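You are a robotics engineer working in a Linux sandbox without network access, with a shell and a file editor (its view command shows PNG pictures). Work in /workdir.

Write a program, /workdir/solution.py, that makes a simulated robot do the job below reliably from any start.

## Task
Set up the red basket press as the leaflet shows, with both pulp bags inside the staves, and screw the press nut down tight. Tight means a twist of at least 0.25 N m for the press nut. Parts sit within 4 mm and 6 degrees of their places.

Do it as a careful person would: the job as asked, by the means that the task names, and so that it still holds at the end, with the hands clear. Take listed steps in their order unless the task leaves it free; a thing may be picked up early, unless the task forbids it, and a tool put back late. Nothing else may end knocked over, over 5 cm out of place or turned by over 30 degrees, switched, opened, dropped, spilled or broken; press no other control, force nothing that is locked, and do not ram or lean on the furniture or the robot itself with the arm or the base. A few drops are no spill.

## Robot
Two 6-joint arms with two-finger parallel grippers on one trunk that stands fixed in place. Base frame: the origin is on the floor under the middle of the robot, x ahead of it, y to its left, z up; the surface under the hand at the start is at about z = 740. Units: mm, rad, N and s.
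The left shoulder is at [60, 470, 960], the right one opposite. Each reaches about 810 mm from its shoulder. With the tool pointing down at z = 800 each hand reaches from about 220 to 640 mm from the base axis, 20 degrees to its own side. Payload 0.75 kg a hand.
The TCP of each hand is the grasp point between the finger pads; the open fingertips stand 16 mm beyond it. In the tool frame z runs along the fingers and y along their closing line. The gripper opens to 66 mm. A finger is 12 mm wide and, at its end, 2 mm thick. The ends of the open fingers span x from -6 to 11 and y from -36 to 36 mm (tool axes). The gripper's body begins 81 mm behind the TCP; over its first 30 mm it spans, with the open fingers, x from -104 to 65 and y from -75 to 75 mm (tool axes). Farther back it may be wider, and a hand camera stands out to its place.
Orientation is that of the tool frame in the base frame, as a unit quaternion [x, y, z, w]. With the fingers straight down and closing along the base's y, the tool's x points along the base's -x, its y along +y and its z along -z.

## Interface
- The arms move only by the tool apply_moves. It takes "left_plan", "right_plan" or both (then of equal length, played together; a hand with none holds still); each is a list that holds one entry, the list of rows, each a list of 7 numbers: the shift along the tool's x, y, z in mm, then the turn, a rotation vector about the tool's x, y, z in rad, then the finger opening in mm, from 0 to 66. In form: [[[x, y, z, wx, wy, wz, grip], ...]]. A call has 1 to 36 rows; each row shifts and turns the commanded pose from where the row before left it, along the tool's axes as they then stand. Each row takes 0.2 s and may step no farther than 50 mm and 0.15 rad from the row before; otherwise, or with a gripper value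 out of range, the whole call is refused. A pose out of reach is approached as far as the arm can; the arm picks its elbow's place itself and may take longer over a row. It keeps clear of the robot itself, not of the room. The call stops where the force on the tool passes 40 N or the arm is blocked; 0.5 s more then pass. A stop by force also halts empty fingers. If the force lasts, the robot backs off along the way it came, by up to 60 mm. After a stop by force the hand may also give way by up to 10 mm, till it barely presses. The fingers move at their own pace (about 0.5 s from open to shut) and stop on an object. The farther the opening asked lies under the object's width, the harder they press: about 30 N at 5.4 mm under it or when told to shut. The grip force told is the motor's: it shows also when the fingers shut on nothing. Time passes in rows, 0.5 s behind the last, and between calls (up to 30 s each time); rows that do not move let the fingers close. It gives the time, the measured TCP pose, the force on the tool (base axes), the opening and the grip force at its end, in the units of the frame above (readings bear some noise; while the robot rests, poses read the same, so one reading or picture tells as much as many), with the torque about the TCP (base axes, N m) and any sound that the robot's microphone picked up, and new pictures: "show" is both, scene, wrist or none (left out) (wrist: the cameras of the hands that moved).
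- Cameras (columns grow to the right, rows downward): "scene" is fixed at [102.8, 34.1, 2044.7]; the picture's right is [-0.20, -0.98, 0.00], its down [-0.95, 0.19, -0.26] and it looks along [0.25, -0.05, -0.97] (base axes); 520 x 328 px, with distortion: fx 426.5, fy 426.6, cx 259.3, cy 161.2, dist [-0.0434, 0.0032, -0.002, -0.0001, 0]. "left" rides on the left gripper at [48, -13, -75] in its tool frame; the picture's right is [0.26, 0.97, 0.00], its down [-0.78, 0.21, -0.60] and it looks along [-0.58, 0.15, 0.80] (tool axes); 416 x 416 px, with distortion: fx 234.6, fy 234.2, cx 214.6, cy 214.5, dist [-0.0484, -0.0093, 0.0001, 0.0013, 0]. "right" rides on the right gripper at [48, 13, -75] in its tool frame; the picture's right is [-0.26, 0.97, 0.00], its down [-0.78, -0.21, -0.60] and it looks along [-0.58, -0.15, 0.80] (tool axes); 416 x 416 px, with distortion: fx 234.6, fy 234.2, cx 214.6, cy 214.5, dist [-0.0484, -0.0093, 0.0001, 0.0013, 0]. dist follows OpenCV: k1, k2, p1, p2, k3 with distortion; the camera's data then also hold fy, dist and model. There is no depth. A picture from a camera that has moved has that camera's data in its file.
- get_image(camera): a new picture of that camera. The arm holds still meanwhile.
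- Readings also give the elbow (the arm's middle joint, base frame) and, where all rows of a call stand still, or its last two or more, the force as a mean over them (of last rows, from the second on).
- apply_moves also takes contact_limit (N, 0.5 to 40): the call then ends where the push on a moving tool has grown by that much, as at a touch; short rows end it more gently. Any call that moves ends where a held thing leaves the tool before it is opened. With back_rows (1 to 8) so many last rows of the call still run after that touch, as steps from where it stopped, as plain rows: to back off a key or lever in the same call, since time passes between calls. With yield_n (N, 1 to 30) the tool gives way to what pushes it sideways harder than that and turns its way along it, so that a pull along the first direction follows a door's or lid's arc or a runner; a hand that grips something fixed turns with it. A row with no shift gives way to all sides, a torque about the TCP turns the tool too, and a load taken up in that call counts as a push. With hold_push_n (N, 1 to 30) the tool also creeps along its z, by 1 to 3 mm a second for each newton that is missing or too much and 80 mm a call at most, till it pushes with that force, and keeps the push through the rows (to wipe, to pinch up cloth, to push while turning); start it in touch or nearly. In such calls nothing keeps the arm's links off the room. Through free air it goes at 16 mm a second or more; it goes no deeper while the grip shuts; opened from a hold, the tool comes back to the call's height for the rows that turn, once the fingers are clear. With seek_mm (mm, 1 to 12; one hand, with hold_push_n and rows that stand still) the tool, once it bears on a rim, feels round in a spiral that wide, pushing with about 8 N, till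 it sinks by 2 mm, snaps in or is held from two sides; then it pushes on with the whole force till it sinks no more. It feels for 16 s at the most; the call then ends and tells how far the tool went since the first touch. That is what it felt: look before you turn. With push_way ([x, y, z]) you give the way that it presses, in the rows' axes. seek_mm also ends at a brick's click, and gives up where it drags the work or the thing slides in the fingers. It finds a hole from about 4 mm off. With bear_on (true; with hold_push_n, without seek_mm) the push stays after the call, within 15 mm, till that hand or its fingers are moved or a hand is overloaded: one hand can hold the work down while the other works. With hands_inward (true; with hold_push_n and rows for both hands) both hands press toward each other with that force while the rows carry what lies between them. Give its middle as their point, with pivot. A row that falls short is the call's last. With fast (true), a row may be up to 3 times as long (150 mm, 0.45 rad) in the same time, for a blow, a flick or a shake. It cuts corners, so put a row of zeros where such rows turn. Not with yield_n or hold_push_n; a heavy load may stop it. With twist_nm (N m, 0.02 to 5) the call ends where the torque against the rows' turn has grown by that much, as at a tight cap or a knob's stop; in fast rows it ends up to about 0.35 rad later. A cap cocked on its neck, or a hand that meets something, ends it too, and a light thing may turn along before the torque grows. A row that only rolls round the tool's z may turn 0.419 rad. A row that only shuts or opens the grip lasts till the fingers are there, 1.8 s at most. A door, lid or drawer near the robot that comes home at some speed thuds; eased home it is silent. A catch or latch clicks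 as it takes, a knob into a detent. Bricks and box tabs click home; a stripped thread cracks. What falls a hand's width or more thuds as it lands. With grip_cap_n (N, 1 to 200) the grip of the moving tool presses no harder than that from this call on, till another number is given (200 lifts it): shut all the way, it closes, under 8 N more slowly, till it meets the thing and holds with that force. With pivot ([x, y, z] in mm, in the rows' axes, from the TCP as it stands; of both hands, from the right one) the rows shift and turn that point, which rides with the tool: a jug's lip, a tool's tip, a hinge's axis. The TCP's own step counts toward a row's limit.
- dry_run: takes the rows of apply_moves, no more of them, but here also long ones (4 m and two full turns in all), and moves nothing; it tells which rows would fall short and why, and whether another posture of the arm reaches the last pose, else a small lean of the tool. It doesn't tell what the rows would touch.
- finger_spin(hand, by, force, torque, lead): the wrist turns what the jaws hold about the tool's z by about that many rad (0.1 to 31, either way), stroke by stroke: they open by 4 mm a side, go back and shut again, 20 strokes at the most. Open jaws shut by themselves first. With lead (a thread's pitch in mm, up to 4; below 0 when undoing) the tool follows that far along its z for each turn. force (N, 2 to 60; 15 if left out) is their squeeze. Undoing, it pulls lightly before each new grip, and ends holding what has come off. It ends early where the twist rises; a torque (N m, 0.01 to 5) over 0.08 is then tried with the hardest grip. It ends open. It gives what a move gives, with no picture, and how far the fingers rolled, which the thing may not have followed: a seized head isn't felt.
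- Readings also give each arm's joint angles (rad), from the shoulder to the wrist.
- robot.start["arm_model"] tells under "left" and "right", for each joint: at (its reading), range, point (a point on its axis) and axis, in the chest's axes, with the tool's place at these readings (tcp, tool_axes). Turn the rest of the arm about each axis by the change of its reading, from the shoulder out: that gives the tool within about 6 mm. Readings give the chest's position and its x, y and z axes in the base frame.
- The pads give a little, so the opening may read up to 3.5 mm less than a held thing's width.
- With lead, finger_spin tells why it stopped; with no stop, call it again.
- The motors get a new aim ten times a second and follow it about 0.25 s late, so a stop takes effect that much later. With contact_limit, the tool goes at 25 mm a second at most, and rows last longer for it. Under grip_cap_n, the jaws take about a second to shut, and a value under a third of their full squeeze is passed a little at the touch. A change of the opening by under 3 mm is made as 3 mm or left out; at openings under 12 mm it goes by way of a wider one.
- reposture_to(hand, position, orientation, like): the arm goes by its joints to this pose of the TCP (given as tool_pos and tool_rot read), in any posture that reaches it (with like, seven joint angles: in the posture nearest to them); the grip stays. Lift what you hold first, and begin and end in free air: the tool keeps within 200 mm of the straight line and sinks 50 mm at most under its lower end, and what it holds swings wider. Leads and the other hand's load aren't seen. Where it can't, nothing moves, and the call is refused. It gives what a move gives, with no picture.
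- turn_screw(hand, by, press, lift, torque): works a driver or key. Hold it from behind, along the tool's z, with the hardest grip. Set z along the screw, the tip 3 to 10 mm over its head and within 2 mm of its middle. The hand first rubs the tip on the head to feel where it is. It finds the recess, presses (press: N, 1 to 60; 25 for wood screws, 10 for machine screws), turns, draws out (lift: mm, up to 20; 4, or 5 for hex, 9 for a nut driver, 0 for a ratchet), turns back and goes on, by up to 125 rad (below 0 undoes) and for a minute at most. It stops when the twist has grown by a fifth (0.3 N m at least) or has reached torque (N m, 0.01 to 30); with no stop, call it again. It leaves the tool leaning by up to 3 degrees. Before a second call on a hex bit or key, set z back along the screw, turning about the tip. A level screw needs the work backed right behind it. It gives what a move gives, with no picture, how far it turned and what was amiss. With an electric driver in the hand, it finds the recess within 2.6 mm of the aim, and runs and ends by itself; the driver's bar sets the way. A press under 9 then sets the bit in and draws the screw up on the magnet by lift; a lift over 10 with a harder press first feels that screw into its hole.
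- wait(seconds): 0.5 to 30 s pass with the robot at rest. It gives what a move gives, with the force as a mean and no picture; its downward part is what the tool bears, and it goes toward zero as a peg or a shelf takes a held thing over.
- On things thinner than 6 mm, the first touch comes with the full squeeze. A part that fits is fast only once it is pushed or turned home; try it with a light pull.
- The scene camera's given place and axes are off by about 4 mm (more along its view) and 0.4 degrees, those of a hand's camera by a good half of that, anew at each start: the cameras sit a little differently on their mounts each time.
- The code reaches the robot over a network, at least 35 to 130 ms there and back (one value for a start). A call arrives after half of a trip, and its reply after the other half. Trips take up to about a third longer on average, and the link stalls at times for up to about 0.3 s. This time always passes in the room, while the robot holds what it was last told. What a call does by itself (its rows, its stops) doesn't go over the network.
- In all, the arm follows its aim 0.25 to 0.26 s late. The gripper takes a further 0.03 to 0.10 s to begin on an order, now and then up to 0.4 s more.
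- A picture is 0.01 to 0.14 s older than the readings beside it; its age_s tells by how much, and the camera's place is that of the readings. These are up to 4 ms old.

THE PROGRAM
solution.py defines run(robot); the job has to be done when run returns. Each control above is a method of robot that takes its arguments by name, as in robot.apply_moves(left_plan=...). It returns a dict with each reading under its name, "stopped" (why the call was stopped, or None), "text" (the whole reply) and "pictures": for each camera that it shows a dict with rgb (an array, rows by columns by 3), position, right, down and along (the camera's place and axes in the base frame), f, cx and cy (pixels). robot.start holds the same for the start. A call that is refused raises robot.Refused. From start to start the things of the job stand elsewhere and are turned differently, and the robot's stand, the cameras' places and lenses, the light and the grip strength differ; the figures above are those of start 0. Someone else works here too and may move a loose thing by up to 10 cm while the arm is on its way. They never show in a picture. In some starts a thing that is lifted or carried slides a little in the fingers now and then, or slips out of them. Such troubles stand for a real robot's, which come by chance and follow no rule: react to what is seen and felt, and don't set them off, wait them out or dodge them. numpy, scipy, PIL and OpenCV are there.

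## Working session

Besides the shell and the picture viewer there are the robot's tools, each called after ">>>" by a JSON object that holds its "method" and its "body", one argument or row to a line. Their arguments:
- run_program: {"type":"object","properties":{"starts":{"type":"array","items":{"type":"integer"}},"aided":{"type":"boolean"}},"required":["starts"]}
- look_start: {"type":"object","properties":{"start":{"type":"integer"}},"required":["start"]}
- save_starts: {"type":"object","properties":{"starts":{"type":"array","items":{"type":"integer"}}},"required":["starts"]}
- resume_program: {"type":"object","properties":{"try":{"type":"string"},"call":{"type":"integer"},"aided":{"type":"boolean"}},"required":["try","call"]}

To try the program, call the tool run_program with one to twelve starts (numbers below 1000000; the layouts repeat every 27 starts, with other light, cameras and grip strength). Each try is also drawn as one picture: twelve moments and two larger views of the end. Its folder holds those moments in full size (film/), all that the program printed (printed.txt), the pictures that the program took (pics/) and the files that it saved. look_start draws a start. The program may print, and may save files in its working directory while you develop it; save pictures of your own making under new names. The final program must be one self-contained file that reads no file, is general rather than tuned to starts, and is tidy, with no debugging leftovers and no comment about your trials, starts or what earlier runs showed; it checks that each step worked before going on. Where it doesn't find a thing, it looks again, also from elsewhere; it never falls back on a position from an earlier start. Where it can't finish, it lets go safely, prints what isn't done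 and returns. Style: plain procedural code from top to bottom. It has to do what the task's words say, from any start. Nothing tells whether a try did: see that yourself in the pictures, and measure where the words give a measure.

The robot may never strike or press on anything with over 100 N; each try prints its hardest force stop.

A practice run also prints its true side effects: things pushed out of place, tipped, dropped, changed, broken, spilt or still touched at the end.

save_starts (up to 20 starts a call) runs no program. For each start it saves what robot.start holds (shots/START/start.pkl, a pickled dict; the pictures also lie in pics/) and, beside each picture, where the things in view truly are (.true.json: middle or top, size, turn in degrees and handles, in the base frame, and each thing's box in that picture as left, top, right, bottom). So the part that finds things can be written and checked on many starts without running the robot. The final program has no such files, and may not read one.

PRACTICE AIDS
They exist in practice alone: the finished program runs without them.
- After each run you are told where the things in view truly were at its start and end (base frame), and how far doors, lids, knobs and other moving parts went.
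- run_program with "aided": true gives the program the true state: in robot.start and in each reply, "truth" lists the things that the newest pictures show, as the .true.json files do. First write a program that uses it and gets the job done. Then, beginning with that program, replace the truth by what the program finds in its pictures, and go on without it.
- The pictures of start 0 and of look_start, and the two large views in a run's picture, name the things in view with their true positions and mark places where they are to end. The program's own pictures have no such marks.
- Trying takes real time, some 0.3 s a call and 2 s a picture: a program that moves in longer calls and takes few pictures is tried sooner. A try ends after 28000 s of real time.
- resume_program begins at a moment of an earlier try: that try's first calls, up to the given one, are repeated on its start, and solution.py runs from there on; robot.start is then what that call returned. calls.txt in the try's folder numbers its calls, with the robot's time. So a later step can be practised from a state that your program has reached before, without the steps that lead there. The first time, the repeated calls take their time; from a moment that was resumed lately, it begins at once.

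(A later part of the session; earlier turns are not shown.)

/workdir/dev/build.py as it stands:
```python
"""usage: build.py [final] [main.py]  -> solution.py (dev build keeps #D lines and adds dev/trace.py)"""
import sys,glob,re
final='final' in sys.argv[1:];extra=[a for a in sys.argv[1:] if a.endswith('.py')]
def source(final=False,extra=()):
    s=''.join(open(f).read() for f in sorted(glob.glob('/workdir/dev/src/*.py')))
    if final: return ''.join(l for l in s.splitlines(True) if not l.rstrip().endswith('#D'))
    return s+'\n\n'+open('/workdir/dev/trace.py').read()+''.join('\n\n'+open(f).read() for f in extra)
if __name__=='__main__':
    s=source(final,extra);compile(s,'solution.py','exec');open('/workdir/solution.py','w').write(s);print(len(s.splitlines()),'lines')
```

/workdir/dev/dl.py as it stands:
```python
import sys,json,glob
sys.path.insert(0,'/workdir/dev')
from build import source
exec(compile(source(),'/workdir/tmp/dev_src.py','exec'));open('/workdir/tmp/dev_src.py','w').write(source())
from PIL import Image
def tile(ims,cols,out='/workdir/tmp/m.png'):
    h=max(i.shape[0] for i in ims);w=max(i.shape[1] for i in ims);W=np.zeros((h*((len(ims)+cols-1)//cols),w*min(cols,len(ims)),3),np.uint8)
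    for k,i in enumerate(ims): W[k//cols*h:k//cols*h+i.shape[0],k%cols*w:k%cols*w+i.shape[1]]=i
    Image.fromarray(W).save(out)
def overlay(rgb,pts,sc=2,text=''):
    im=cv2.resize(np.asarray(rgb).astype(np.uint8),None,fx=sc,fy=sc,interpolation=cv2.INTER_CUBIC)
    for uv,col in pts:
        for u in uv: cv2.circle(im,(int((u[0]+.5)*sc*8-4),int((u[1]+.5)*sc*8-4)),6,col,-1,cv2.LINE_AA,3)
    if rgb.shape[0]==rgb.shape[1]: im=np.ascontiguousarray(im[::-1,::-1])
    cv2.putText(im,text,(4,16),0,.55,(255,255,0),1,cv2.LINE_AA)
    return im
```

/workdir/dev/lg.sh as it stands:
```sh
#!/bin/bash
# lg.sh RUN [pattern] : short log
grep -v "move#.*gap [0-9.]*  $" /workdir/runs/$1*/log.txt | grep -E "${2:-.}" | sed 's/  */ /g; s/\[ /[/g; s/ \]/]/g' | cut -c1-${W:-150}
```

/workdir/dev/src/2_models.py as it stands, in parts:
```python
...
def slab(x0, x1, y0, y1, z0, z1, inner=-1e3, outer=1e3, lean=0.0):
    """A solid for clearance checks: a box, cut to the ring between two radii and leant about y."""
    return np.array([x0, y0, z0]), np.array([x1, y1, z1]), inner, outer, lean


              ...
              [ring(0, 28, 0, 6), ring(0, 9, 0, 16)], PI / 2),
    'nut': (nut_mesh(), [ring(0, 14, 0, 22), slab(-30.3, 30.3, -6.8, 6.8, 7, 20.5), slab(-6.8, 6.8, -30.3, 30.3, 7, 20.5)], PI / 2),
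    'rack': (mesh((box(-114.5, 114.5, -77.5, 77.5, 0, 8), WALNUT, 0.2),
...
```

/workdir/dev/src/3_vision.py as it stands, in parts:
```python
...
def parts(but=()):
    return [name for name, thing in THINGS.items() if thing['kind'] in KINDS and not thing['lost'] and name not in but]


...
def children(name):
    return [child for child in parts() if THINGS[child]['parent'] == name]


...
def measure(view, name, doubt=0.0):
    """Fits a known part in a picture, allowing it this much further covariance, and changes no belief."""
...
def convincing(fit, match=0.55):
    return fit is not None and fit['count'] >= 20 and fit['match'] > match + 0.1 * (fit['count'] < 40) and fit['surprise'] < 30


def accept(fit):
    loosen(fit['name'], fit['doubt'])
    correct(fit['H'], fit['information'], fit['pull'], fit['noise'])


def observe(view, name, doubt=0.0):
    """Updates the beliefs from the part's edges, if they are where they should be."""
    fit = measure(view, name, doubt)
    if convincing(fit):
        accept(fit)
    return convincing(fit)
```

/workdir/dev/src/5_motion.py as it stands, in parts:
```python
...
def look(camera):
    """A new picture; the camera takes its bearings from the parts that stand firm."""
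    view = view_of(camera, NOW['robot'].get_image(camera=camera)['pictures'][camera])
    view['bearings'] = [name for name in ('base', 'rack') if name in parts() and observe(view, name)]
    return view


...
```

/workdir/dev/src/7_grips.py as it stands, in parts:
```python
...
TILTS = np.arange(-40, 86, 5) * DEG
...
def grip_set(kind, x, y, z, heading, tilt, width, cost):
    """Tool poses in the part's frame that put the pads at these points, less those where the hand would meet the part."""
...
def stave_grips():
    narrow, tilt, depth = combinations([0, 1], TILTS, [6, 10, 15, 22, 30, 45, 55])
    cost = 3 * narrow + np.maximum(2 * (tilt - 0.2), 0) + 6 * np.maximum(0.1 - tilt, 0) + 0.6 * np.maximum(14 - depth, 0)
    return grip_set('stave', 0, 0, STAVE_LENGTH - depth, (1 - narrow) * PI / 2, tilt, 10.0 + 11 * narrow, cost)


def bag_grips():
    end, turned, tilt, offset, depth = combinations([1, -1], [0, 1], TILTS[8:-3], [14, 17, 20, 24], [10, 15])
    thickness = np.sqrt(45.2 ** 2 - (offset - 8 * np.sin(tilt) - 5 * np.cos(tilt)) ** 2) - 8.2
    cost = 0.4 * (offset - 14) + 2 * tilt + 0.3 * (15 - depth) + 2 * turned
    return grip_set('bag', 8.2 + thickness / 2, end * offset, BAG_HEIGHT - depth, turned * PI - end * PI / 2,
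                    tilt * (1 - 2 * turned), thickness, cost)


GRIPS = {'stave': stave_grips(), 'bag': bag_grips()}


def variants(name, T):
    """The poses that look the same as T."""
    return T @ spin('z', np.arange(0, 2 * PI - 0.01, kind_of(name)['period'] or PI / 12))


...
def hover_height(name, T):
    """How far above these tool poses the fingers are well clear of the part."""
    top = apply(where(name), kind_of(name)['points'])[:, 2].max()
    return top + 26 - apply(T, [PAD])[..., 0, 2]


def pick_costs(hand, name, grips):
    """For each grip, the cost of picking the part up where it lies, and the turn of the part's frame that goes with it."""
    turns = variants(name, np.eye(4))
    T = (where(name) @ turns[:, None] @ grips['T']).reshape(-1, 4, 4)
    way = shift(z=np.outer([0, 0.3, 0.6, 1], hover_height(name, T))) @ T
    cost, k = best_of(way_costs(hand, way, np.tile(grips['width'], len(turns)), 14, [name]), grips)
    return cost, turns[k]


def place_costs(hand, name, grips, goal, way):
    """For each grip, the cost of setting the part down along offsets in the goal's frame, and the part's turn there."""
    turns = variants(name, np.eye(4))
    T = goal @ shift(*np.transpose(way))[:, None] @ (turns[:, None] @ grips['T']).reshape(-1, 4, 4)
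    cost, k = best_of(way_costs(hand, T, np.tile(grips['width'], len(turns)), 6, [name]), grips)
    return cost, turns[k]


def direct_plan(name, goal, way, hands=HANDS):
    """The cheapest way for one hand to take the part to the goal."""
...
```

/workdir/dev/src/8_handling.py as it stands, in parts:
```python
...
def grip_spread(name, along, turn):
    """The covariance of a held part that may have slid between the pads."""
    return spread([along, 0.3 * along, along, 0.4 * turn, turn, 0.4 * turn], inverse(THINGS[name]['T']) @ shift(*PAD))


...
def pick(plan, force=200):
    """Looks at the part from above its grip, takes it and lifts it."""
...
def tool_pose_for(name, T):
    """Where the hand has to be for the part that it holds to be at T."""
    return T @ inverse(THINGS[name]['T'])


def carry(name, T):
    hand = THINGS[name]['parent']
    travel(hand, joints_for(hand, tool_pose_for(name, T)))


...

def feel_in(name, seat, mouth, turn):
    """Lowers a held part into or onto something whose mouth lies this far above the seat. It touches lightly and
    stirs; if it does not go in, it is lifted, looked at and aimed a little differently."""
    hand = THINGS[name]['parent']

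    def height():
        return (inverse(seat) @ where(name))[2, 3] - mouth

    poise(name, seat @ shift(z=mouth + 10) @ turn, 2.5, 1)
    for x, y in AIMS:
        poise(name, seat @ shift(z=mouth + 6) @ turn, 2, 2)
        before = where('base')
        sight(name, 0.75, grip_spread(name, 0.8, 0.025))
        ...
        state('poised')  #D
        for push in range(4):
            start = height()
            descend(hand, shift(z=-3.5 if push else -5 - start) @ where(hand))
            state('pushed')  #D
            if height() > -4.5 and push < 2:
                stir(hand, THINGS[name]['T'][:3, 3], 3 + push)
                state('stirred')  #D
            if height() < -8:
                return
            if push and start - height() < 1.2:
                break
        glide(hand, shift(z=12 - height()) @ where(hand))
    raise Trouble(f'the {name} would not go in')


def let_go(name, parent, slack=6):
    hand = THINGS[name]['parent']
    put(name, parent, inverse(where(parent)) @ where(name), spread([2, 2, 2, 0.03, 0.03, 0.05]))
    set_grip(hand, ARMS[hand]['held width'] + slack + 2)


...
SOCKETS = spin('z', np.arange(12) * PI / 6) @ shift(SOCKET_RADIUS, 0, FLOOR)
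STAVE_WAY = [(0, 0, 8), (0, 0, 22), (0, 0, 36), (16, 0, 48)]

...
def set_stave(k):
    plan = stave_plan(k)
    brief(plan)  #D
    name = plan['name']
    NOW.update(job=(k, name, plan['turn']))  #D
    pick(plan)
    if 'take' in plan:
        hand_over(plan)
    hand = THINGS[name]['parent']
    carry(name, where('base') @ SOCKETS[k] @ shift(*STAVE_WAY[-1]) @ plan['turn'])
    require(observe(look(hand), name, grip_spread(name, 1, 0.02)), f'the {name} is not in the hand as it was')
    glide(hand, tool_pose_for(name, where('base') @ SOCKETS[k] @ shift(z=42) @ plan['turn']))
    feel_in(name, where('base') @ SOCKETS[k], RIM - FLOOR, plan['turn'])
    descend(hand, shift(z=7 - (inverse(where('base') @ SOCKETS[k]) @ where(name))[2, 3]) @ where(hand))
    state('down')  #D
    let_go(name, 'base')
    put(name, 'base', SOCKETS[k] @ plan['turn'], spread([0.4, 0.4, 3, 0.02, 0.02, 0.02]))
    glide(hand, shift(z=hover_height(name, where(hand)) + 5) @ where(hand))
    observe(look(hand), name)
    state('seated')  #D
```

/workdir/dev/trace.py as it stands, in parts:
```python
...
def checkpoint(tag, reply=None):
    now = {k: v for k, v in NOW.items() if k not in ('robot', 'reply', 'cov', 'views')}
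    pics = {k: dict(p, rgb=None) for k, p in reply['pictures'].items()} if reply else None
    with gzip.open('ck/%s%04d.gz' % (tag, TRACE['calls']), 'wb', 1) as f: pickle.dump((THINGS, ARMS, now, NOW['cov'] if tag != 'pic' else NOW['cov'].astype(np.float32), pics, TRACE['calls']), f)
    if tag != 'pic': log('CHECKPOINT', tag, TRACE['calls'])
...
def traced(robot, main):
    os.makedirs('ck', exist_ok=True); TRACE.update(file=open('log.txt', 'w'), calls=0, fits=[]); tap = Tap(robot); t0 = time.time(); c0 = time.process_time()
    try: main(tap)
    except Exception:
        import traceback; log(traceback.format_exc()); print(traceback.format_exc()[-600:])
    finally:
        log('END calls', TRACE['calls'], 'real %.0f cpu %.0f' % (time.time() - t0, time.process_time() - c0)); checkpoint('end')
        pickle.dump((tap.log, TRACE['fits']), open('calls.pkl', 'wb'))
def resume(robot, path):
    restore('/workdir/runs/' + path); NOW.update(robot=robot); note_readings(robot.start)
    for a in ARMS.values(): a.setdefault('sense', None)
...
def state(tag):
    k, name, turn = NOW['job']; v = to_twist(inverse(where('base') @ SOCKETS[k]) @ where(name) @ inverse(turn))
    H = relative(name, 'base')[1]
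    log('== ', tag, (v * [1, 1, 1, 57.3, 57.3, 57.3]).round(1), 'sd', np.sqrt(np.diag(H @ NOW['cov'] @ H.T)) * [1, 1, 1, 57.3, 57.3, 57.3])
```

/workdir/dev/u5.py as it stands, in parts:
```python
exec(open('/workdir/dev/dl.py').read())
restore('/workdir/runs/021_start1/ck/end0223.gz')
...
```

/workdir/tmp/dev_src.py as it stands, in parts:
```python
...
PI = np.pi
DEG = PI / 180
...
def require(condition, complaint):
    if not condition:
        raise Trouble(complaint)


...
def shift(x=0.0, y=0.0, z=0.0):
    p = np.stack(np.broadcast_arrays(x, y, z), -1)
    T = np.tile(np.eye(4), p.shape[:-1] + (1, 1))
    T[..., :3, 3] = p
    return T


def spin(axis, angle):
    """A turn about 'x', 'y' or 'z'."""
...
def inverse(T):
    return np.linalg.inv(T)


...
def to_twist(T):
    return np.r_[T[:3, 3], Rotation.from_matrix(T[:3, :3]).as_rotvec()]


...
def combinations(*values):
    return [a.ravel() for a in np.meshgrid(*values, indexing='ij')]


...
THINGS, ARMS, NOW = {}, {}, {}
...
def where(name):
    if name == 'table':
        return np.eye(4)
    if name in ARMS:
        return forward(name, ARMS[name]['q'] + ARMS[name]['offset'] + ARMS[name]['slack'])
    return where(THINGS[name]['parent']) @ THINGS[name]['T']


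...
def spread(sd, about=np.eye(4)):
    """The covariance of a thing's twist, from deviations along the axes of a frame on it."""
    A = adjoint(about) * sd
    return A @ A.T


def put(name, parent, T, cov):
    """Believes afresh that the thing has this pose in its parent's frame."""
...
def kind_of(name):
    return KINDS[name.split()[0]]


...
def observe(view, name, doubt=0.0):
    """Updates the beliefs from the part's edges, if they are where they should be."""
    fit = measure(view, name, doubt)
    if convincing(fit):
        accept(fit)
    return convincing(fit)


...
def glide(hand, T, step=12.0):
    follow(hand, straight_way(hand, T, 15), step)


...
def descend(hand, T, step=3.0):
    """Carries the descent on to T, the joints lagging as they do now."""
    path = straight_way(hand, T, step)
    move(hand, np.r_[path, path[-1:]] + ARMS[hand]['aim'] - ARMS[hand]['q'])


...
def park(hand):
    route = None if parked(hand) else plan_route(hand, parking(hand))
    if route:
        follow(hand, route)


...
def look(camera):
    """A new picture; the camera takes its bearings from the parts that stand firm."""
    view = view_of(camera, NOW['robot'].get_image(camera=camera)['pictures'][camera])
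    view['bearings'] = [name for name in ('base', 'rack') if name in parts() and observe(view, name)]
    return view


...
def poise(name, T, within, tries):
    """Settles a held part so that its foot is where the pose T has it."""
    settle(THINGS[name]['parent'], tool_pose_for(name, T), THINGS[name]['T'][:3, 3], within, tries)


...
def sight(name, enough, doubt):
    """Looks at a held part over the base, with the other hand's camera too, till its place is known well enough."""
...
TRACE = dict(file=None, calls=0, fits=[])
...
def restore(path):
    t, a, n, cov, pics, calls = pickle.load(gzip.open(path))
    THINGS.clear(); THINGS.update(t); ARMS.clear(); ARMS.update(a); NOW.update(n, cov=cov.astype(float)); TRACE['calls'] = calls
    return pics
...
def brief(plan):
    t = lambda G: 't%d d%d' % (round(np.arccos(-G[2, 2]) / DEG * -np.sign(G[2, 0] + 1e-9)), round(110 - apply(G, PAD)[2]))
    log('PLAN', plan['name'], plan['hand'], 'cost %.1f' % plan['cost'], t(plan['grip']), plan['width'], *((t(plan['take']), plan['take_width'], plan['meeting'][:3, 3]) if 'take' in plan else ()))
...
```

```bash
cd /workdir; export OMP_NUM_THREADS=1 OPENBLAS_NUM_THREADS=1; python - <<'E'
p='dev/src/7_grips.py';s=open(p).read()
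s=s.replace('''GRIPS = {'stave': stave_grips(), 'bag': bag_grips()}
''','''def hoop_grips():
    side, tilt, depth = combinations([1, -1], TILTS[6:-3], [4, 7])
    return grip_set('hoop', 60.8, side * depth * np.sin(tilt), 22 - depth * np.cos(tilt), side * PI / 2, tilt, 15.5,
                    3 * np.abs(tilt - 0.1) + 0.3 * (depth - 4))


def middle_grips(kind, width, heights, heading=0.0):
    """Grips across a part's axis, with the pads at one of these heights, the best first."""
    tilt, k = combinations(TILTS[4:-2], range(len(heights)))
    return grip_set(kind, 0, 0, np.array(heights)[k], heading, tilt, width, 2 * np.abs(tilt - 0.15) + 0.7 * k)


GRIPS = {'stave': stave_grips(), 'bag': bag_grips(), 'hoop': hoop_grips(), 'plate': middle_grips('plate', 40.0, [38, 42]),
         'block': middle_grips('block', 36.0, [15, 19], PI / 2), 'washer': middle_grips('washer', 34.0, [4, 7, 10]),
         'nut': middle_grips('nut', 28.0, [19, 22], PI / 4)}
''')
s=s.replace('''def variants(name, T):
    """The poses that look the same as T."""
    return T @ spin('z', np.arange(0, 2 * PI - 0.01, kind_of(name)['period'] or PI / 12))
''','''def variants(name, any_turn=False):
    """The turns that leave a part looking the same."""
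    return spin('z', np.arange(0, 2 * PI - 0.01, PI / 12 if any_turn else kind_of(name)['period'] or PI / 12))
''')
s=s.replace("    turns = variants(name, np.eye(4))\n    T = (where","    turns = variants(name)\n    T = (where")
s=s.replace('''along offsets in the goal's frame, and the part's turn there."""
    turns = variants(name, np.eye(4))
    T = goal @ shift(*np.transpose(way))[:, None] @''','''by way of poses in the goal's frame, and the part's turn there."""
    turns = variants(name, name == 'nut')
    T = goal @ way[:, None] @''')
open(p,'w').write(s)
p='dev/src/8_handling.py';s=open(p).read()
s=s.replace("STAVE_WAY = [(0, 0, 8), (0, 0, 22), (0, 0, 36), (16, 0, 48)]","STAVE_WAY = shift([0, 0, 0, 16], 0, [8, 22, 36, 48])").replace("shift(*STAVE_WAY[-1])","STAVE_WAY[-1]")
open(p,'w').write(s)
p='dev/src/2_models.py';s=open(p).read()
s=s.replace("slab(-30.3, 30.3, -6.8, 6.8, 7, 20.5), slab(-6.8, 6.8, -30.3, 30.3, 7, 20.5)], PI / 2)","slab(-31, 31, -6, 6, 7, 20.5, inner=19), slab(-6, 6, -31, 31, 7, 20.5, inner=19)], PI / 2)")
open(p,'w').write(s)
E
cat > dev/u6.py <<'E'
exec(open('/workdir/dev/dl.py').read())
import time
restore('/workdir/runs/022_start1/ck/end0461.gz')
TRACE['file']=sys.stdout
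for k,g in GRIPS.items(): print(k,len(g['T']),sorted(set(np.round(np.arccos(-g['T'][:,2,2])/DEG).astype(int).tolist())))
B=where('base')
for name,z,way in (('hoop',121,shift(z=[16,25,50,85])),('plate',100,shift(z=[6,40,70,105])),('block',150,shift(z=[4,25,55])),('washer',174,shift(z=[6,30])),('nut',180,np.r_[shift(z=[0,25]),spin('z',np.array([-PI/4,-PI/2]))])):
    t=time.time()
    p=direct_plan(name,B@shift(z=z),way);brief(p);print(time.time()-t)
    put(name,'base',shift(z=z),np.zeros((6,6)))
E
python dev/u6.py
```

```text
stave 364 [0, 5, 10, 15, 20, 25, 30, 35, 40, 45, 50, 55, 60, 65, 70, 75, 80, 85]
bag 480 [0, 5, 10, 15, 20, 25, 30, 35, 40, 45, 50, 55, 60, 65, 70]
hoop 52 [0, 5, 10, 15, 20, 25, 30, 35, 40, 45, 50]
plate 40 [0, 5, 10, 15, 20, 25, 30, 35, 40, 45, 50, 55, 60, 65, 70, 75]
block 40 [0, 5, 10, 15, 20, 25, 30, 35, 40, 45, 50, 55, 60, 65, 70, 75]
washer 60 [0, 5, 10, 15, 20, 25, 30, 35, 40, 45, 50, 55, 60, 65, 70, 75]
nut 19 [0, 5, 10, 15, 20, 25, 30]
PLAN hoop right cost 0.1 t5 d92 15.5
2.244403123855591
PLAN plate right cost 0.4 t20 d72 40.0
1.1353962421417236
PLAN block right cost 2.1 t30 d91 36.0
0.11574959754943848
PLAN washer right cost 2.4 t-15 d100 34.0
1.453986406326294
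PLAN nut right cost 1.4 t30 d88 28.0
0.12444782257080078
```

```bash
cd /workdir; export OMP_NUM_THREADS=1 OPENBLAS_NUM_THREADS=1; python - <<'E'
p='dev/src/7_grips.py';s=open(p).read()
s=s.replace("middle_grips('nut', 28.0, [19, 22], PI / 4)","middle_grips('nut', 28.0, [19, 22, 24, 26], PI / 4)")
open(p,'w').write(s)
p='dev/src/8_handling.py';s=open(p).read()
s=s.replace('''def feel_in(name, seat, mouth, turn):
    """Lowers a held part into or onto something whose mouth lies this far above the seat. It touches lightly and
    stirs; if it does not go in, it is lifted, looked at and aimed a little differently."""
    hand = THINGS[name]['parent']
''','''def feel_in(name, seat, mouth, turn, depth=8):
    """Lowers a held part this deep into or onto something whose mouth lies so far above the seat. It touches lightly
    and stirs; if it does not go in, it is lifted, looked at and aimed a little differently."""
    hand = THINGS[name]['parent']
    NOW.update(job=(name, inverse(where('base')) @ seat, turn))  #D
''').replace("            if height() < -8:\n","            if height() < -depth:\n").replace("    NOW.update(job=(k, name, plan['turn']))  #D\n","")
open(p,'w').write(s)
p='dev/trace.py';s=open(p).read()
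s=s.replace("k, name, turn = NOW['job']; v = to_twist(inverse(where('base') @ SOCKETS[k])","name, seat, turn = NOW['job']; v = to_twist(inverse(where('base') @ seat)")
open(p,'w').write(s)
E
cat > dev/m4.py <<'E'
def stack(name, z, mouth, way, depth, drop):
    plan = direct_plan(name, where('base') @ shift(z=z), way); brief(plan)
    pick(plan); hand, turn = plan['hand'], plan['turn']
    observe(look(hand), name, grip_spread(name, 2, 0.08))
    carry(name, where('base') @ shift(z=z) @ way[-1] @ turn)
    require(observe(look(hand), name, grip_spread(name, 1, 0.03)), f'the {name} is not in the hand as it was')
    checkpoint(name + '_over')
    glide(hand, tool_pose_for(name, where('base') @ shift(z=z + mouth + 14) @ turn))
    feel_in(name, where('base') @ shift(z=z), mouth, turn, depth)
    if drop < mouth - depth:
        descend(hand, shift(z=z + drop - (inverse(where('base')) @ where(name))[2, 3]) @ where(hand), 6)
    state('down')
    let_go(name, 'base')
    put(name, 'base', shift(z=z) @ turn, spread([1.5, 1.5, 4, 0.03, 0.03, 0.05]))
    glide(hand, shift(z=max(hover_height(name, where(hand)), 30)) @ where(hand))
    observe(look(hand), name)
    state('seated'); checkpoint(name)
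def main(robot):
    resume(robot, '022_start1/ck/end0461.gz')
    park('left')
    stack('hoop', 121, 19, shift(z=[16, 25, 50, 85]), 5, 19)
    stack('plate', 100, 90, shift(z=[6, 40, 70, 105]), 8, 4)
def run(robot): traced(robot, main)
E
python dev/build.py dev/m4.py
```

```text
1661 lines
```

>>> {"method": "resume_program", "body": {
  "try": "runs/022_start1",
  "call": 461
}}

```text
start 1: the program ran to its end; ended at 1046 s after 47 calls; force stops 0; side effects: none; picture: runs/023_start1/film.png
truly, at the start (base frame, mm): oak stave middle [329.0, 205.0, 803.0], turned -94.0 degrees; oak stave middle [325.0, 155.0, 803.0], turned -94.0 degrees; oak stave middle [321.0, 105.0, 803.0], turned -94.0 degrees; oak stave middle [395.0, 200.0, 803.0], turned -94.0 degrees; oak stave middle [391.0, 150.0, 803.0], turned -94.0 degrees; oak stave middle [387.0, 100.0, 803.0], turned -94.0 degrees; oak stave middle [460.0, 195.0, 803.0], turned -94.0 degrees; oak stave middle [456.0, 145.0, 803.0], turned -94.0 degrees; oak stave middle [453.0, 95.0, 803.0], turned -94.0 degrees; oak stave middle [526.0, 190.0, 803.0], turned -94.0 degrees; oak stave middle [522.0, 140.0, 803.0], turned -94.0 degrees; oak stave middle [518.0, 90.0, 803.0], turned -94.0 degrees; pulp bag middle [352.0, -37.0, 775.0], turned 169.0 degrees; pulp bag middle [397.0, -171.0, 775.0], turned -94.0 degrees; iron hoop middle [511.0, -324.0, 751.0], turned -97.0 degrees; pressing plate middle [361.0, -298.0, 765.0], turned 69.0 degrees
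truly, at the end (base frame, mm): oak stave middle [568.0, -72.0, 825.0], turned -60.0 degrees; oak stave middle [568.0, -128.0, 825.0], turned -120.0 degrees; oak stave middle [471.0, -72.0, 825.0], turned -120.0 degrees; oak stave middle [576.0, -100.0, 825.0], turned -90.0 degrees; oak stave middle [492.0, -52.0, 825.0], turned -150.0 degrees; oak stave middle [464.0, -100.0, 825.0], turned -90.0 degrees; oak stave middle [548.0, -51.0, 825.0], turned -30.0 degrees; oak stave middle [548.0, -148.0, 825.0], turned -150.0 degrees; oak stave middle [471.0, -128.0, 825.0], turned -60.0 degrees; oak stave middle [520.0, -44.0, 825.0], turned -180.0 degrees; oak stave middle [520.0, -156.0, 825.0], turned 180.0 degrees; oak stave middle [492.0, -149.0, 825.0], turned 149.0 degrees; pulp bag middle [494.0, -101.0, 805.0], turned 89.0 degrees; pulp bag middle [547.0, -97.0, 805.0], turned -88.0 degrees; iron hoop middle [520.0, -99.0, 872.0], turned 113.0 degrees; pressing plate middle [520.0, -99.0, 865.0], turned 9.0 degrees
```

```bash
cd /workdir; dev/lg.sh 023 | grep -v "fit.*rack" | head -90; sed -n 1,40p dev/ov.py
```

```text
PLAN hoop right cost 0.1 t5 d92 15.5
 travel right 2 [0.31 0.82 1.19 -0.1 1.11 2.]
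 picture #464 ['right']
 fit right base None
 fit right hoop n=253 sh=0.39 m=0.64 s=1.6 [-4.85 0.05 -0.83 0. 0.03 0.01] sw 0.07 
 settle right 0 [-0.34 0.23 1.88]
 move#467 right 2 lag [0.5 2.8 18.2 3.1 -6.7 -8.6] at [564. -329.9 764.2] F [-0.6 -0.9 4.7] gap 12.9 {'grip_cap_n': 200} 
 shut right hoop 12.9 15.5 [-0.95 0.17 -0.75 -0. 0. -0.] 20.1
 picture #469 ['right']
 fit right base None
 fit right hoop n=235 sh=0.31 m=0.64 s=0.7 [0.32 0.05 -0.33 -0.04 0. 0.46] sw 0.12 
 travel right 2 [0.69 0.61 0.96 0.08 1.5 -1.31]
 picture #471 ['right']
 fit right base n=183 sh=0.20 m=0.57 s=0.3 [-0.11 -0.29 -0.15 -0.02 0.05 -0.01] sw 0.07 
 fit right hoop n=221 sh=0.29 m=0.72 s=0.2 [0.01 -0.06 0.04 0.06 -0.06 0.19] sw 0.08 
CHECKPOINT hoop_over 471
 settle right 0 [0.91 0.87 2.93]
 settle right 0 [-1.14 -0.51 -4.13]
 settle right 1 [-0.06 0.89 0.57]
 picture #476 ['right']
 fit right base n=196 sh=0.22 m=0.56 s=0.8 [0.33 0.4 -0.04 0.07 -0.01 -0.03] sw 0.08 
 fit right hoop n=226 sh=0.30 m=0.73 s=0.2 [0.02 -0.03 -0.25 -0.01 -0.17 0.14] sw 0.07 
== sighted [-0.1 -1.1 24. -0. 0.4 -0.1] sd [0.21 0.29 0.62 0.28 0.31 0.54]
 settle right 0 [0.25 -0.86 -0.27]
 settle right 1 [1.14 -0.08 1.6]
 settle right 2 [0.58 -0.48 0.29]
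 settle right 3 [-0.35 -1.56 -1.17]
== poised [0.3 1.6 23.2 -0. -0. 0.1] sd [0.38 0.45 0.69 0.29 0.32 0.54]
== pushed [-0.3 1.5 13.6 0.1 0. 0.3] sd [0.45 0.51 0.71 0.29 0.33 0.54]
== down [-0.3 1.5 13.6 0.1 0. 0.3] sd [0.45 0.51 0.71 0.29 0.33 0.54]
 picture #484 ['right']
 fit right base n=165 sh=0.18 m=0.60 s=0.6 [-0.15 -0.5 -0.14 -0.05 0.04 -0.02] sw 0.09 
 fit right hoop n=297 sh=0.48 m=0.79 s=1.0 [-0.6 -0.89 0.02 0.02 0.13 1.36] sw 0.10 
== seated [0.1 1. 0. 0. -0.1 1.4] sd [0.22 0.24 0.44 0.28 0.19 0.9]
CHECKPOINT hoop 484
PLAN plate right cost 0.4 t20 d72 40.0
 travel right 2 [0.33 0.2 2.24 0.54 0.61 -1.6]
 picture #486 ['right']
 fit right base n=131 sh=0.15 m=0.74 s=0.4 [0.83 -0.02 0.54 0.04 -0.07 -0.08] sw 0.03 
 fit right plate n=287 sh=0.55 m=0.80 s=2.0 [-4.32 6.84 -0.18 0.2 0.17 -0.04] sw -0.08 
 settle right 0 [-0.08 0.41 -1.65]
 settle right 0 [-1. -0.66 -1.54]
 move#490 right 2 lag [1.7 18.2 -2.7 -4.1 7.1 3.5] at [353.3 -296.6 787.3] F [0.8 1.1 2.8] gap 36.5 {'grip_cap_n': 200} 
 shut right plate 36.5 40.0 [1.14 1.02 1.21 -0.01 0. 0.01] 20.1
 picture #492 ['right']
 fit right base n=88 sh=0.10 m=0.76 s=0.3 [0.36 -0.31 -0.11 -0.01 -0.01 -0.06] sw -0.00 
 fit right plate n=410 sh=0.60 m=0.77 s=0.3 [-0.58 0.04 0.21 0.19 0.58 -0.07] sw -0.08 
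 travel right 3 [0.72 0.61 0.93 -0.09 1.21 0.28]
 picture #494 ['right']
 fit right base None
 fit right plate n=394 sh=0.58 m=0.75 s=0.1 [-0.03 -0.03 -0.06 -0.01 0.01 -0.01] sw -0.04 
CHECKPOINT plate_over 494
 settle right 0 [-1. -2.18 -3.]
 settle right 0 [-1.12 0.43 1.9]
 picture #498 ['right']
 fit right base None
 fit right plate n=397 sh=0.58 m=0.75 s=0.0 [0. -0. -0.02 -0.01 0. -0.03] sw -0.04 
== sighted [1.3 -0.6 94.1 -0.1 0.1 0.1] sd [0.4 0.43 0.63 0.17 0.16 0.61]
 settle right 0 [-0.78 0.8 0.73]
 settle right 1 [-0.86 0.47 -0.1]
 settle right 2 [-0.52 -0.26 -2.]
 settle right 3 [0.39 0.56 0.54]
== poised [-0.4 -0.6 92.5 -0.1 0.1 -0.1] sd [0.49 0.48 0.66 0.18 0.17 0.61]
== pushed [-0.7 -0.4 85.3 -0.1 0.1 -0.2] sd [0.53 0.52 0.68 0.19 0.17 0.61]
== pushed [-0.9 -0.8 81.2 -0.1 0.1 -0.2] sd [0.56 0.53 0.69 0.19 0.18 0.61]
== down [0.1 0.7 20.3 0.7 -0.9 0.2] sd [0.74 0.73 0.77 0.22 0.2 0.62]
 picture #508 ['right']
 fit right base n=28 sh=0.03 m=0.57 s=1.0 [0.85 -0.31 0.5 -0.02 -0.1 0.01] sw 0.08 NO
 fit right plate n=192 sh=0.39 m=0.74 s=0.9 [0.86 1.14 0.43 0.06 -0.22 0.05] sw 0.06 
== seated [1.3 -0.2 0.4 -0.2 -0.1 0.] sd [0.44 0.53 0.75 0.23 0.22 1.61]
CHECKPOINT plate 508
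END calls 508 real 91 cpu 8
CHECKPOINT end 508
"""ov.py RUN [-s scale] [-c cols] [-z name] calls... : fits drawn on the pictures (green ok, red not); -z zooms on that thing"""
import sys,pickle,glob,cv2,numpy as np
from PIL import Image
a=sys.argv[1:];run=glob.glob('/workdir/runs/'+a.pop(0)+'*')[0];o=dict(s=1.5,c=3,z=None,w=200,raw=0)
while a and a[0].startswith('-'): k=a.pop(0)[1:];v=a.pop(0);o[k]=v if k=='z' else float(v)
log,fits=pickle.load(open(run+'/calls.pkl','rb'))
calls=[c for c,n,k,r in log if n=='get_image'];files=[f for f in sorted(glob.glob(run+'/pics/*.png'),key=lambda f:int(f.split('/')[-1].split('_')[0])) if not f.split('/')[-1].startswith('000_')][-len(calls):]
ims=[]
for c in map(int,a) if a else calls:
    f=files[calls.index(c)];rgb=np.array(Image.open(f).convert('RGB'));F=[x for x in fits if x[0]==c];sc=o['s'];off=np.zeros(2)
    if o['z']:
        Z=[x for x in F if x[2].startswith(o['z'])]
        if Z:
            w=int(o['w']);m=(Z[-1][3].min(0)+Z[-1][3].max(0))/2;off=np.clip(m-w/2,0,np.array(rgb.shape[1::-1])-w).astype(int);rgb=rgb[off[1]:off[1]+w,off[0]:off[0]+w]
    im=cv2.resize(rgb,None,fx=sc,fy=sc,interpolation=cv2.INTER_CUBIC)
    if not o['raw']:
      for _,cam,name,uv,ok in F:
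        for u in uv-off: cv2.circle(im,(int((u[0]+.5)*sc*8-4),int((u[1]+.5)*sc*8-4)),5,(0,255,0) if ok else (255,0,255),-1,cv2.LINE_AA,3)
    if 'scene' not in f: im=np.ascontiguousarray(im[::-1,::-1])
    cv2.putText(im,'#%d %s'%(c,f.split('_')[-1][:-4]),(4,16),0,.55,(255,255,0),1,cv2.LINE_AA);ims.append(im)
cols=int(o['c']);h=max(i.shape[0] for i in ims);w=max(i.shape[1] for i in ims);W=np.zeros((h*((len(ims)+cols-1)//cols),w*min(cols,len(ims)),3),np.uint8)
for k,i in enumerate(ims): W[k//cols*h:k//cols*h+i.shape[0],k%cols*w:k%cols*w+i.shape[1]]=i
Image.fromarray(W).save('/workdir/tmp/m.png')
```

```bash
cd /workdir; python dev/ov.py 023 -s 1.2 -c 3 471 476 484 494 498 508; grep -A12 "poised.*92.5" runs/023_start1/log.txt | cut -c1-150
```

```text
==  poised [-0.4 -0.6 92.5 -0.1  0.1 -0.1] sd [0.49 0.48 0.66 0.18 0.17 0.61]
   move#503 right 4 lag [  6.3 -22.5  30.4  -1.4 -10.5   3.5] at [ 515.8 -101.4  972.8] F [ 3.5  3.3 -0.8] gap 36.5  
==  pushed [-0.7 -0.4 85.3 -0.1  0.1 -0.2] sd [0.53 0.52 0.68 0.19 0.17 0.61]
   move#504 right 3 lag [  6.6 -20.8  25.4  -1.3  -7.3   3.4] at [ 515.6 -101.8  968.7] F [ 5.2  3.6 -0.8] gap 36.5  
==  pushed [-0.9 -0.8 81.2 -0.1  0.1 -0.2] sd [0.56 0.53 0.69 0.19 0.18 0.61]
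   move#505 right 14 lag [  5.6   8.7  23.6  -1.7 -10.7   9.4] at [ 515.5 -100.8  907.8] F [ 0.  -0.6  0.4] gap 36.5  
==  down [ 0.1  0.7 20.3  0.7 -0.9  0.2] sd [0.74 0.73 0.77 0.22 0.2  0.62]
   move#506 right 2 lag [ 5.7  9.2 21.3 -0.3 -7.1  8.6] at [ 515.7 -100.9  907.5] F [0.1 0.9 1.3] gap 44.5  
   move#507 right 5 lag [  2.8 -20.2   5.    4.3   1.   -2.6] at [517.8 -99.  938.3] F [ 0.4  0.7 -2.3] gap 44.5  
  picture #508 ['right']
   fit right base n=28 sh=0.03 m=0.57 s=1.0 [ 0.85 -0.31  0.5  -0.02 -0.1   0.01] sw 0.08 NO
   fit right rack n=93 sh=0.14 m=0.72 s=0.7 [-0.98 -0.1  -0.2  -0.03  0.1   0.03] sw 0.00 
   fit right plate n=192 sh=0.39 m=0.74 s=0.9 [ 0.86  1.14  0.43  0.06 -0.22  0.05] sw 0.06 
```

View /workdir/tmp/m.png

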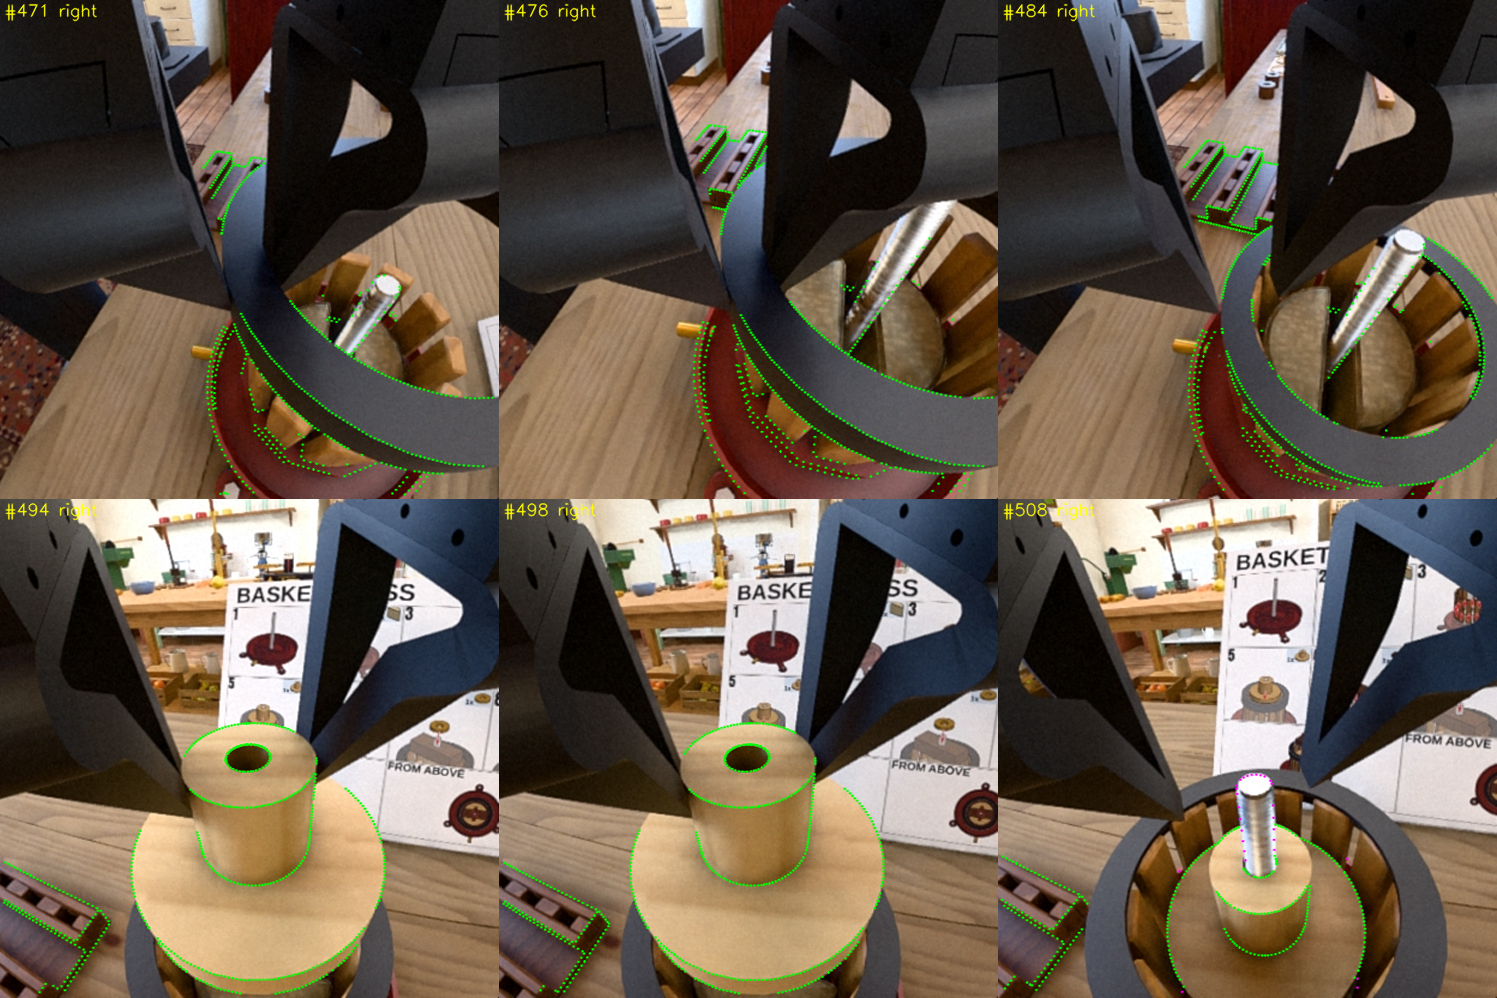

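```bash
cd /workdir; export OMP_NUM_THREADS=1 OPENBLAS_NUM_THREADS=1; python - <<'E'
p='dev/src/3_vision.py';s=open(p).read()
s=s.replace('''def observe(view, name, doubt=0.0):
    """Updates the beliefs from the part's edges, if they are where they should be."""
    fit = measure(view, name, doubt)
    if convincing(fit):
        accept(fit)
    return convincing(fit)''','''def observe(view, name, doubt=0.0, match=0.55):
    """Updates the beliefs from the part's edges, if they are where they should be."""
    fit = measure(view, name, doubt)
    if convincing(fit, match):
        accept(fit)
    return convincing(fit, match)''')
open(p,'w').write(s)
p='dev/src/5_motion.py';s=open(p).read()
s=s.replace('''    view['bearings'] = [name for name in ('base', 'rack') if name in parts() and observe(view, name)]
''','''    firm = [name for name in ('base', 'rack') if name in parts()] + [name for name in ('hoop', 'plate') if name in children('base')]
    view['bearings'] = [name for name in firm if observe(view, name, match=0.48)]
''')
open(p,'w').write(s)
E
cat > dev/m4.py <<'E'
def fetch(name, z, way):
    plan = direct_plan(name, where('base') @ shift(z=z), way); brief(plan)
    pick(plan); hand, turn = plan['hand'], plan['turn']
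    observe(look(hand), name, grip_spread(name, 2, 0.08))
    carry(name, where('base') @ shift(z=z) @ way[-1] @ turn)
    require(observe(look(hand), name, grip_spread(name, 1, 0.03)), f'the {name} is not in the hand as it was')
    checkpoint(name + '_over')
    return hand, turn
def stack(name, z, mouth, way, depth, drop):
    hand, turn = fetch(name, z, way)
    glide(hand, tool_pose_for(name, where('base') @ shift(z=z + mouth + 14) @ turn))
    feel_in(name, where('base') @ shift(z=z), mouth, turn, depth)
    if drop < mouth - depth:
        glide(hand, tool_pose_for(name, where('base') @ shift(z=z + drop) @ turn), 6)
    state('down')
    let_go(name, 'base')
    put(name, 'base', shift(z=z) @ turn, spread([1.5, 1.5, 4, 0.03, 0.03, 0.05]))
    glide(hand, shift(z=max(hover_height(name, where(hand)), 30)) @ where(hand))
    observe(look(hand), name)
    state('seated'); checkpoint(name)
def main(robot):
    resume(robot, '023_start1/ck/end0508.gz')
    observe(look('right'), 'plate')
    stack('block', 150, 40, shift(z=[4, 25, 55]), 8, 4)
    stack('washer', 174, 16, shift(z=[6, 30]), 6, 6)
    hand, turn = fetch('nut', 180, np.r_[spin('z', np.array([0, -PI / 4, -PI / 2])), shift(z=[25])])
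    name = 'nut'; seat = where('base') @ shift(z=180); NOW.update(job=(name, shift(z=180), turn))
    poise(name, seat @ shift(z=20) @ turn, 2.5, 1)
    poise(name, seat @ shift(z=16) @ turn, 2, 2)
    sight(name, 0.3, grip_spread(name, 0.8, 0.025))
    checkpoint('nut_sighted')
def run(robot): traced(robot, main)
E
python dev/build.py dev/m4.py
```

```text
1671 lines
```

>>> {"method": "resume_program", "body": {
  "try": "runs/023_start1",
  "call": 508
}}

```text
start 1: the program ran to its end; ended at 1178 s after 67 calls; force stops 0; side effects: bp nut is still touched; picture: runs/024_start1/film.png
truly, at the start (base frame, mm): oak stave middle [329.0, 205.0, 803.0], turned -94.0 degrees; oak stave middle [325.0, 155.0, 803.0], turned -94.0 degrees; oak stave middle [321.0, 105.0, 803.0], turned -94.0 degrees; oak stave middle [395.0, 200.0, 803.0], turned -94.0 degrees; oak stave middle [391.0, 150.0, 803.0], turned -94.0 degrees; oak stave middle [387.0, 100.0, 803.0], turned -94.0 degrees; oak stave middle [460.0, 195.0, 803.0], turned -94.0 degrees; oak stave middle [456.0, 145.0, 803.0], turned -94.0 degrees; oak stave middle [453.0, 95.0, 803.0], turned -94.0 degrees; oak stave middle [526.0, 190.0, 803.0], turned -94.0 degrees; oak stave middle [522.0, 140.0, 803.0], turned -94.0 degrees; oak stave middle [518.0, 90.0, 803.0], turned -94.0 degrees; pulp bag middle [352.0, -37.0, 775.0], turned 169.0 degrees; pulp bag middle [397.0, -171.0, 775.0], turned -94.0 degrees; iron hoop middle [511.0, -324.0, 751.0], turned -97.0 degrees; pressing plate middle [361.0, -298.0, 765.0], turned 69.0 degrees
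truly, at the end (base frame, mm): oak stave middle [568.0, -72.0, 825.0], turned -60.0 degrees; oak stave middle [568.0, -128.0, 825.0], turned -120.0 degrees; oak stave middle [471.0, -72.0, 825.0], turned -120.0 degrees; oak stave middle [576.0, -100.0, 825.0], turned -90.0 degrees; oak stave middle [492.0, -52.0, 825.0], turned -150.0 degrees; oak stave middle [464.0, -100.0, 825.0], turned -90.0 degrees; oak stave middle [548.0, -51.0, 825.0], turned -30.0 degrees; oak stave middle [548.0, -148.0, 825.0], turned -150.0 degrees; oak stave middle [471.0, -128.0, 825.0], turned -60.0 degrees; oak stave middle [520.0, -44.0, 825.0], turned -180.0 degrees; oak stave middle [492.0, -149.0, 825.0], turned 149.0 degrees; pulp bag middle [494.0, -101.0, 805.0], turned 89.0 degrees; pulp bag middle [547.0, -97.0, 805.0], turned -88.0 degrees; iron hoop middle [520.0, -99.0, 872.0], turned 113.0 degrees; pressing plate middle [520.0, -99.0, 865.0], turned 8.0 degrees; pressing block middle [521.0, -100.0, 902.0], turned 90.0 degrees
```

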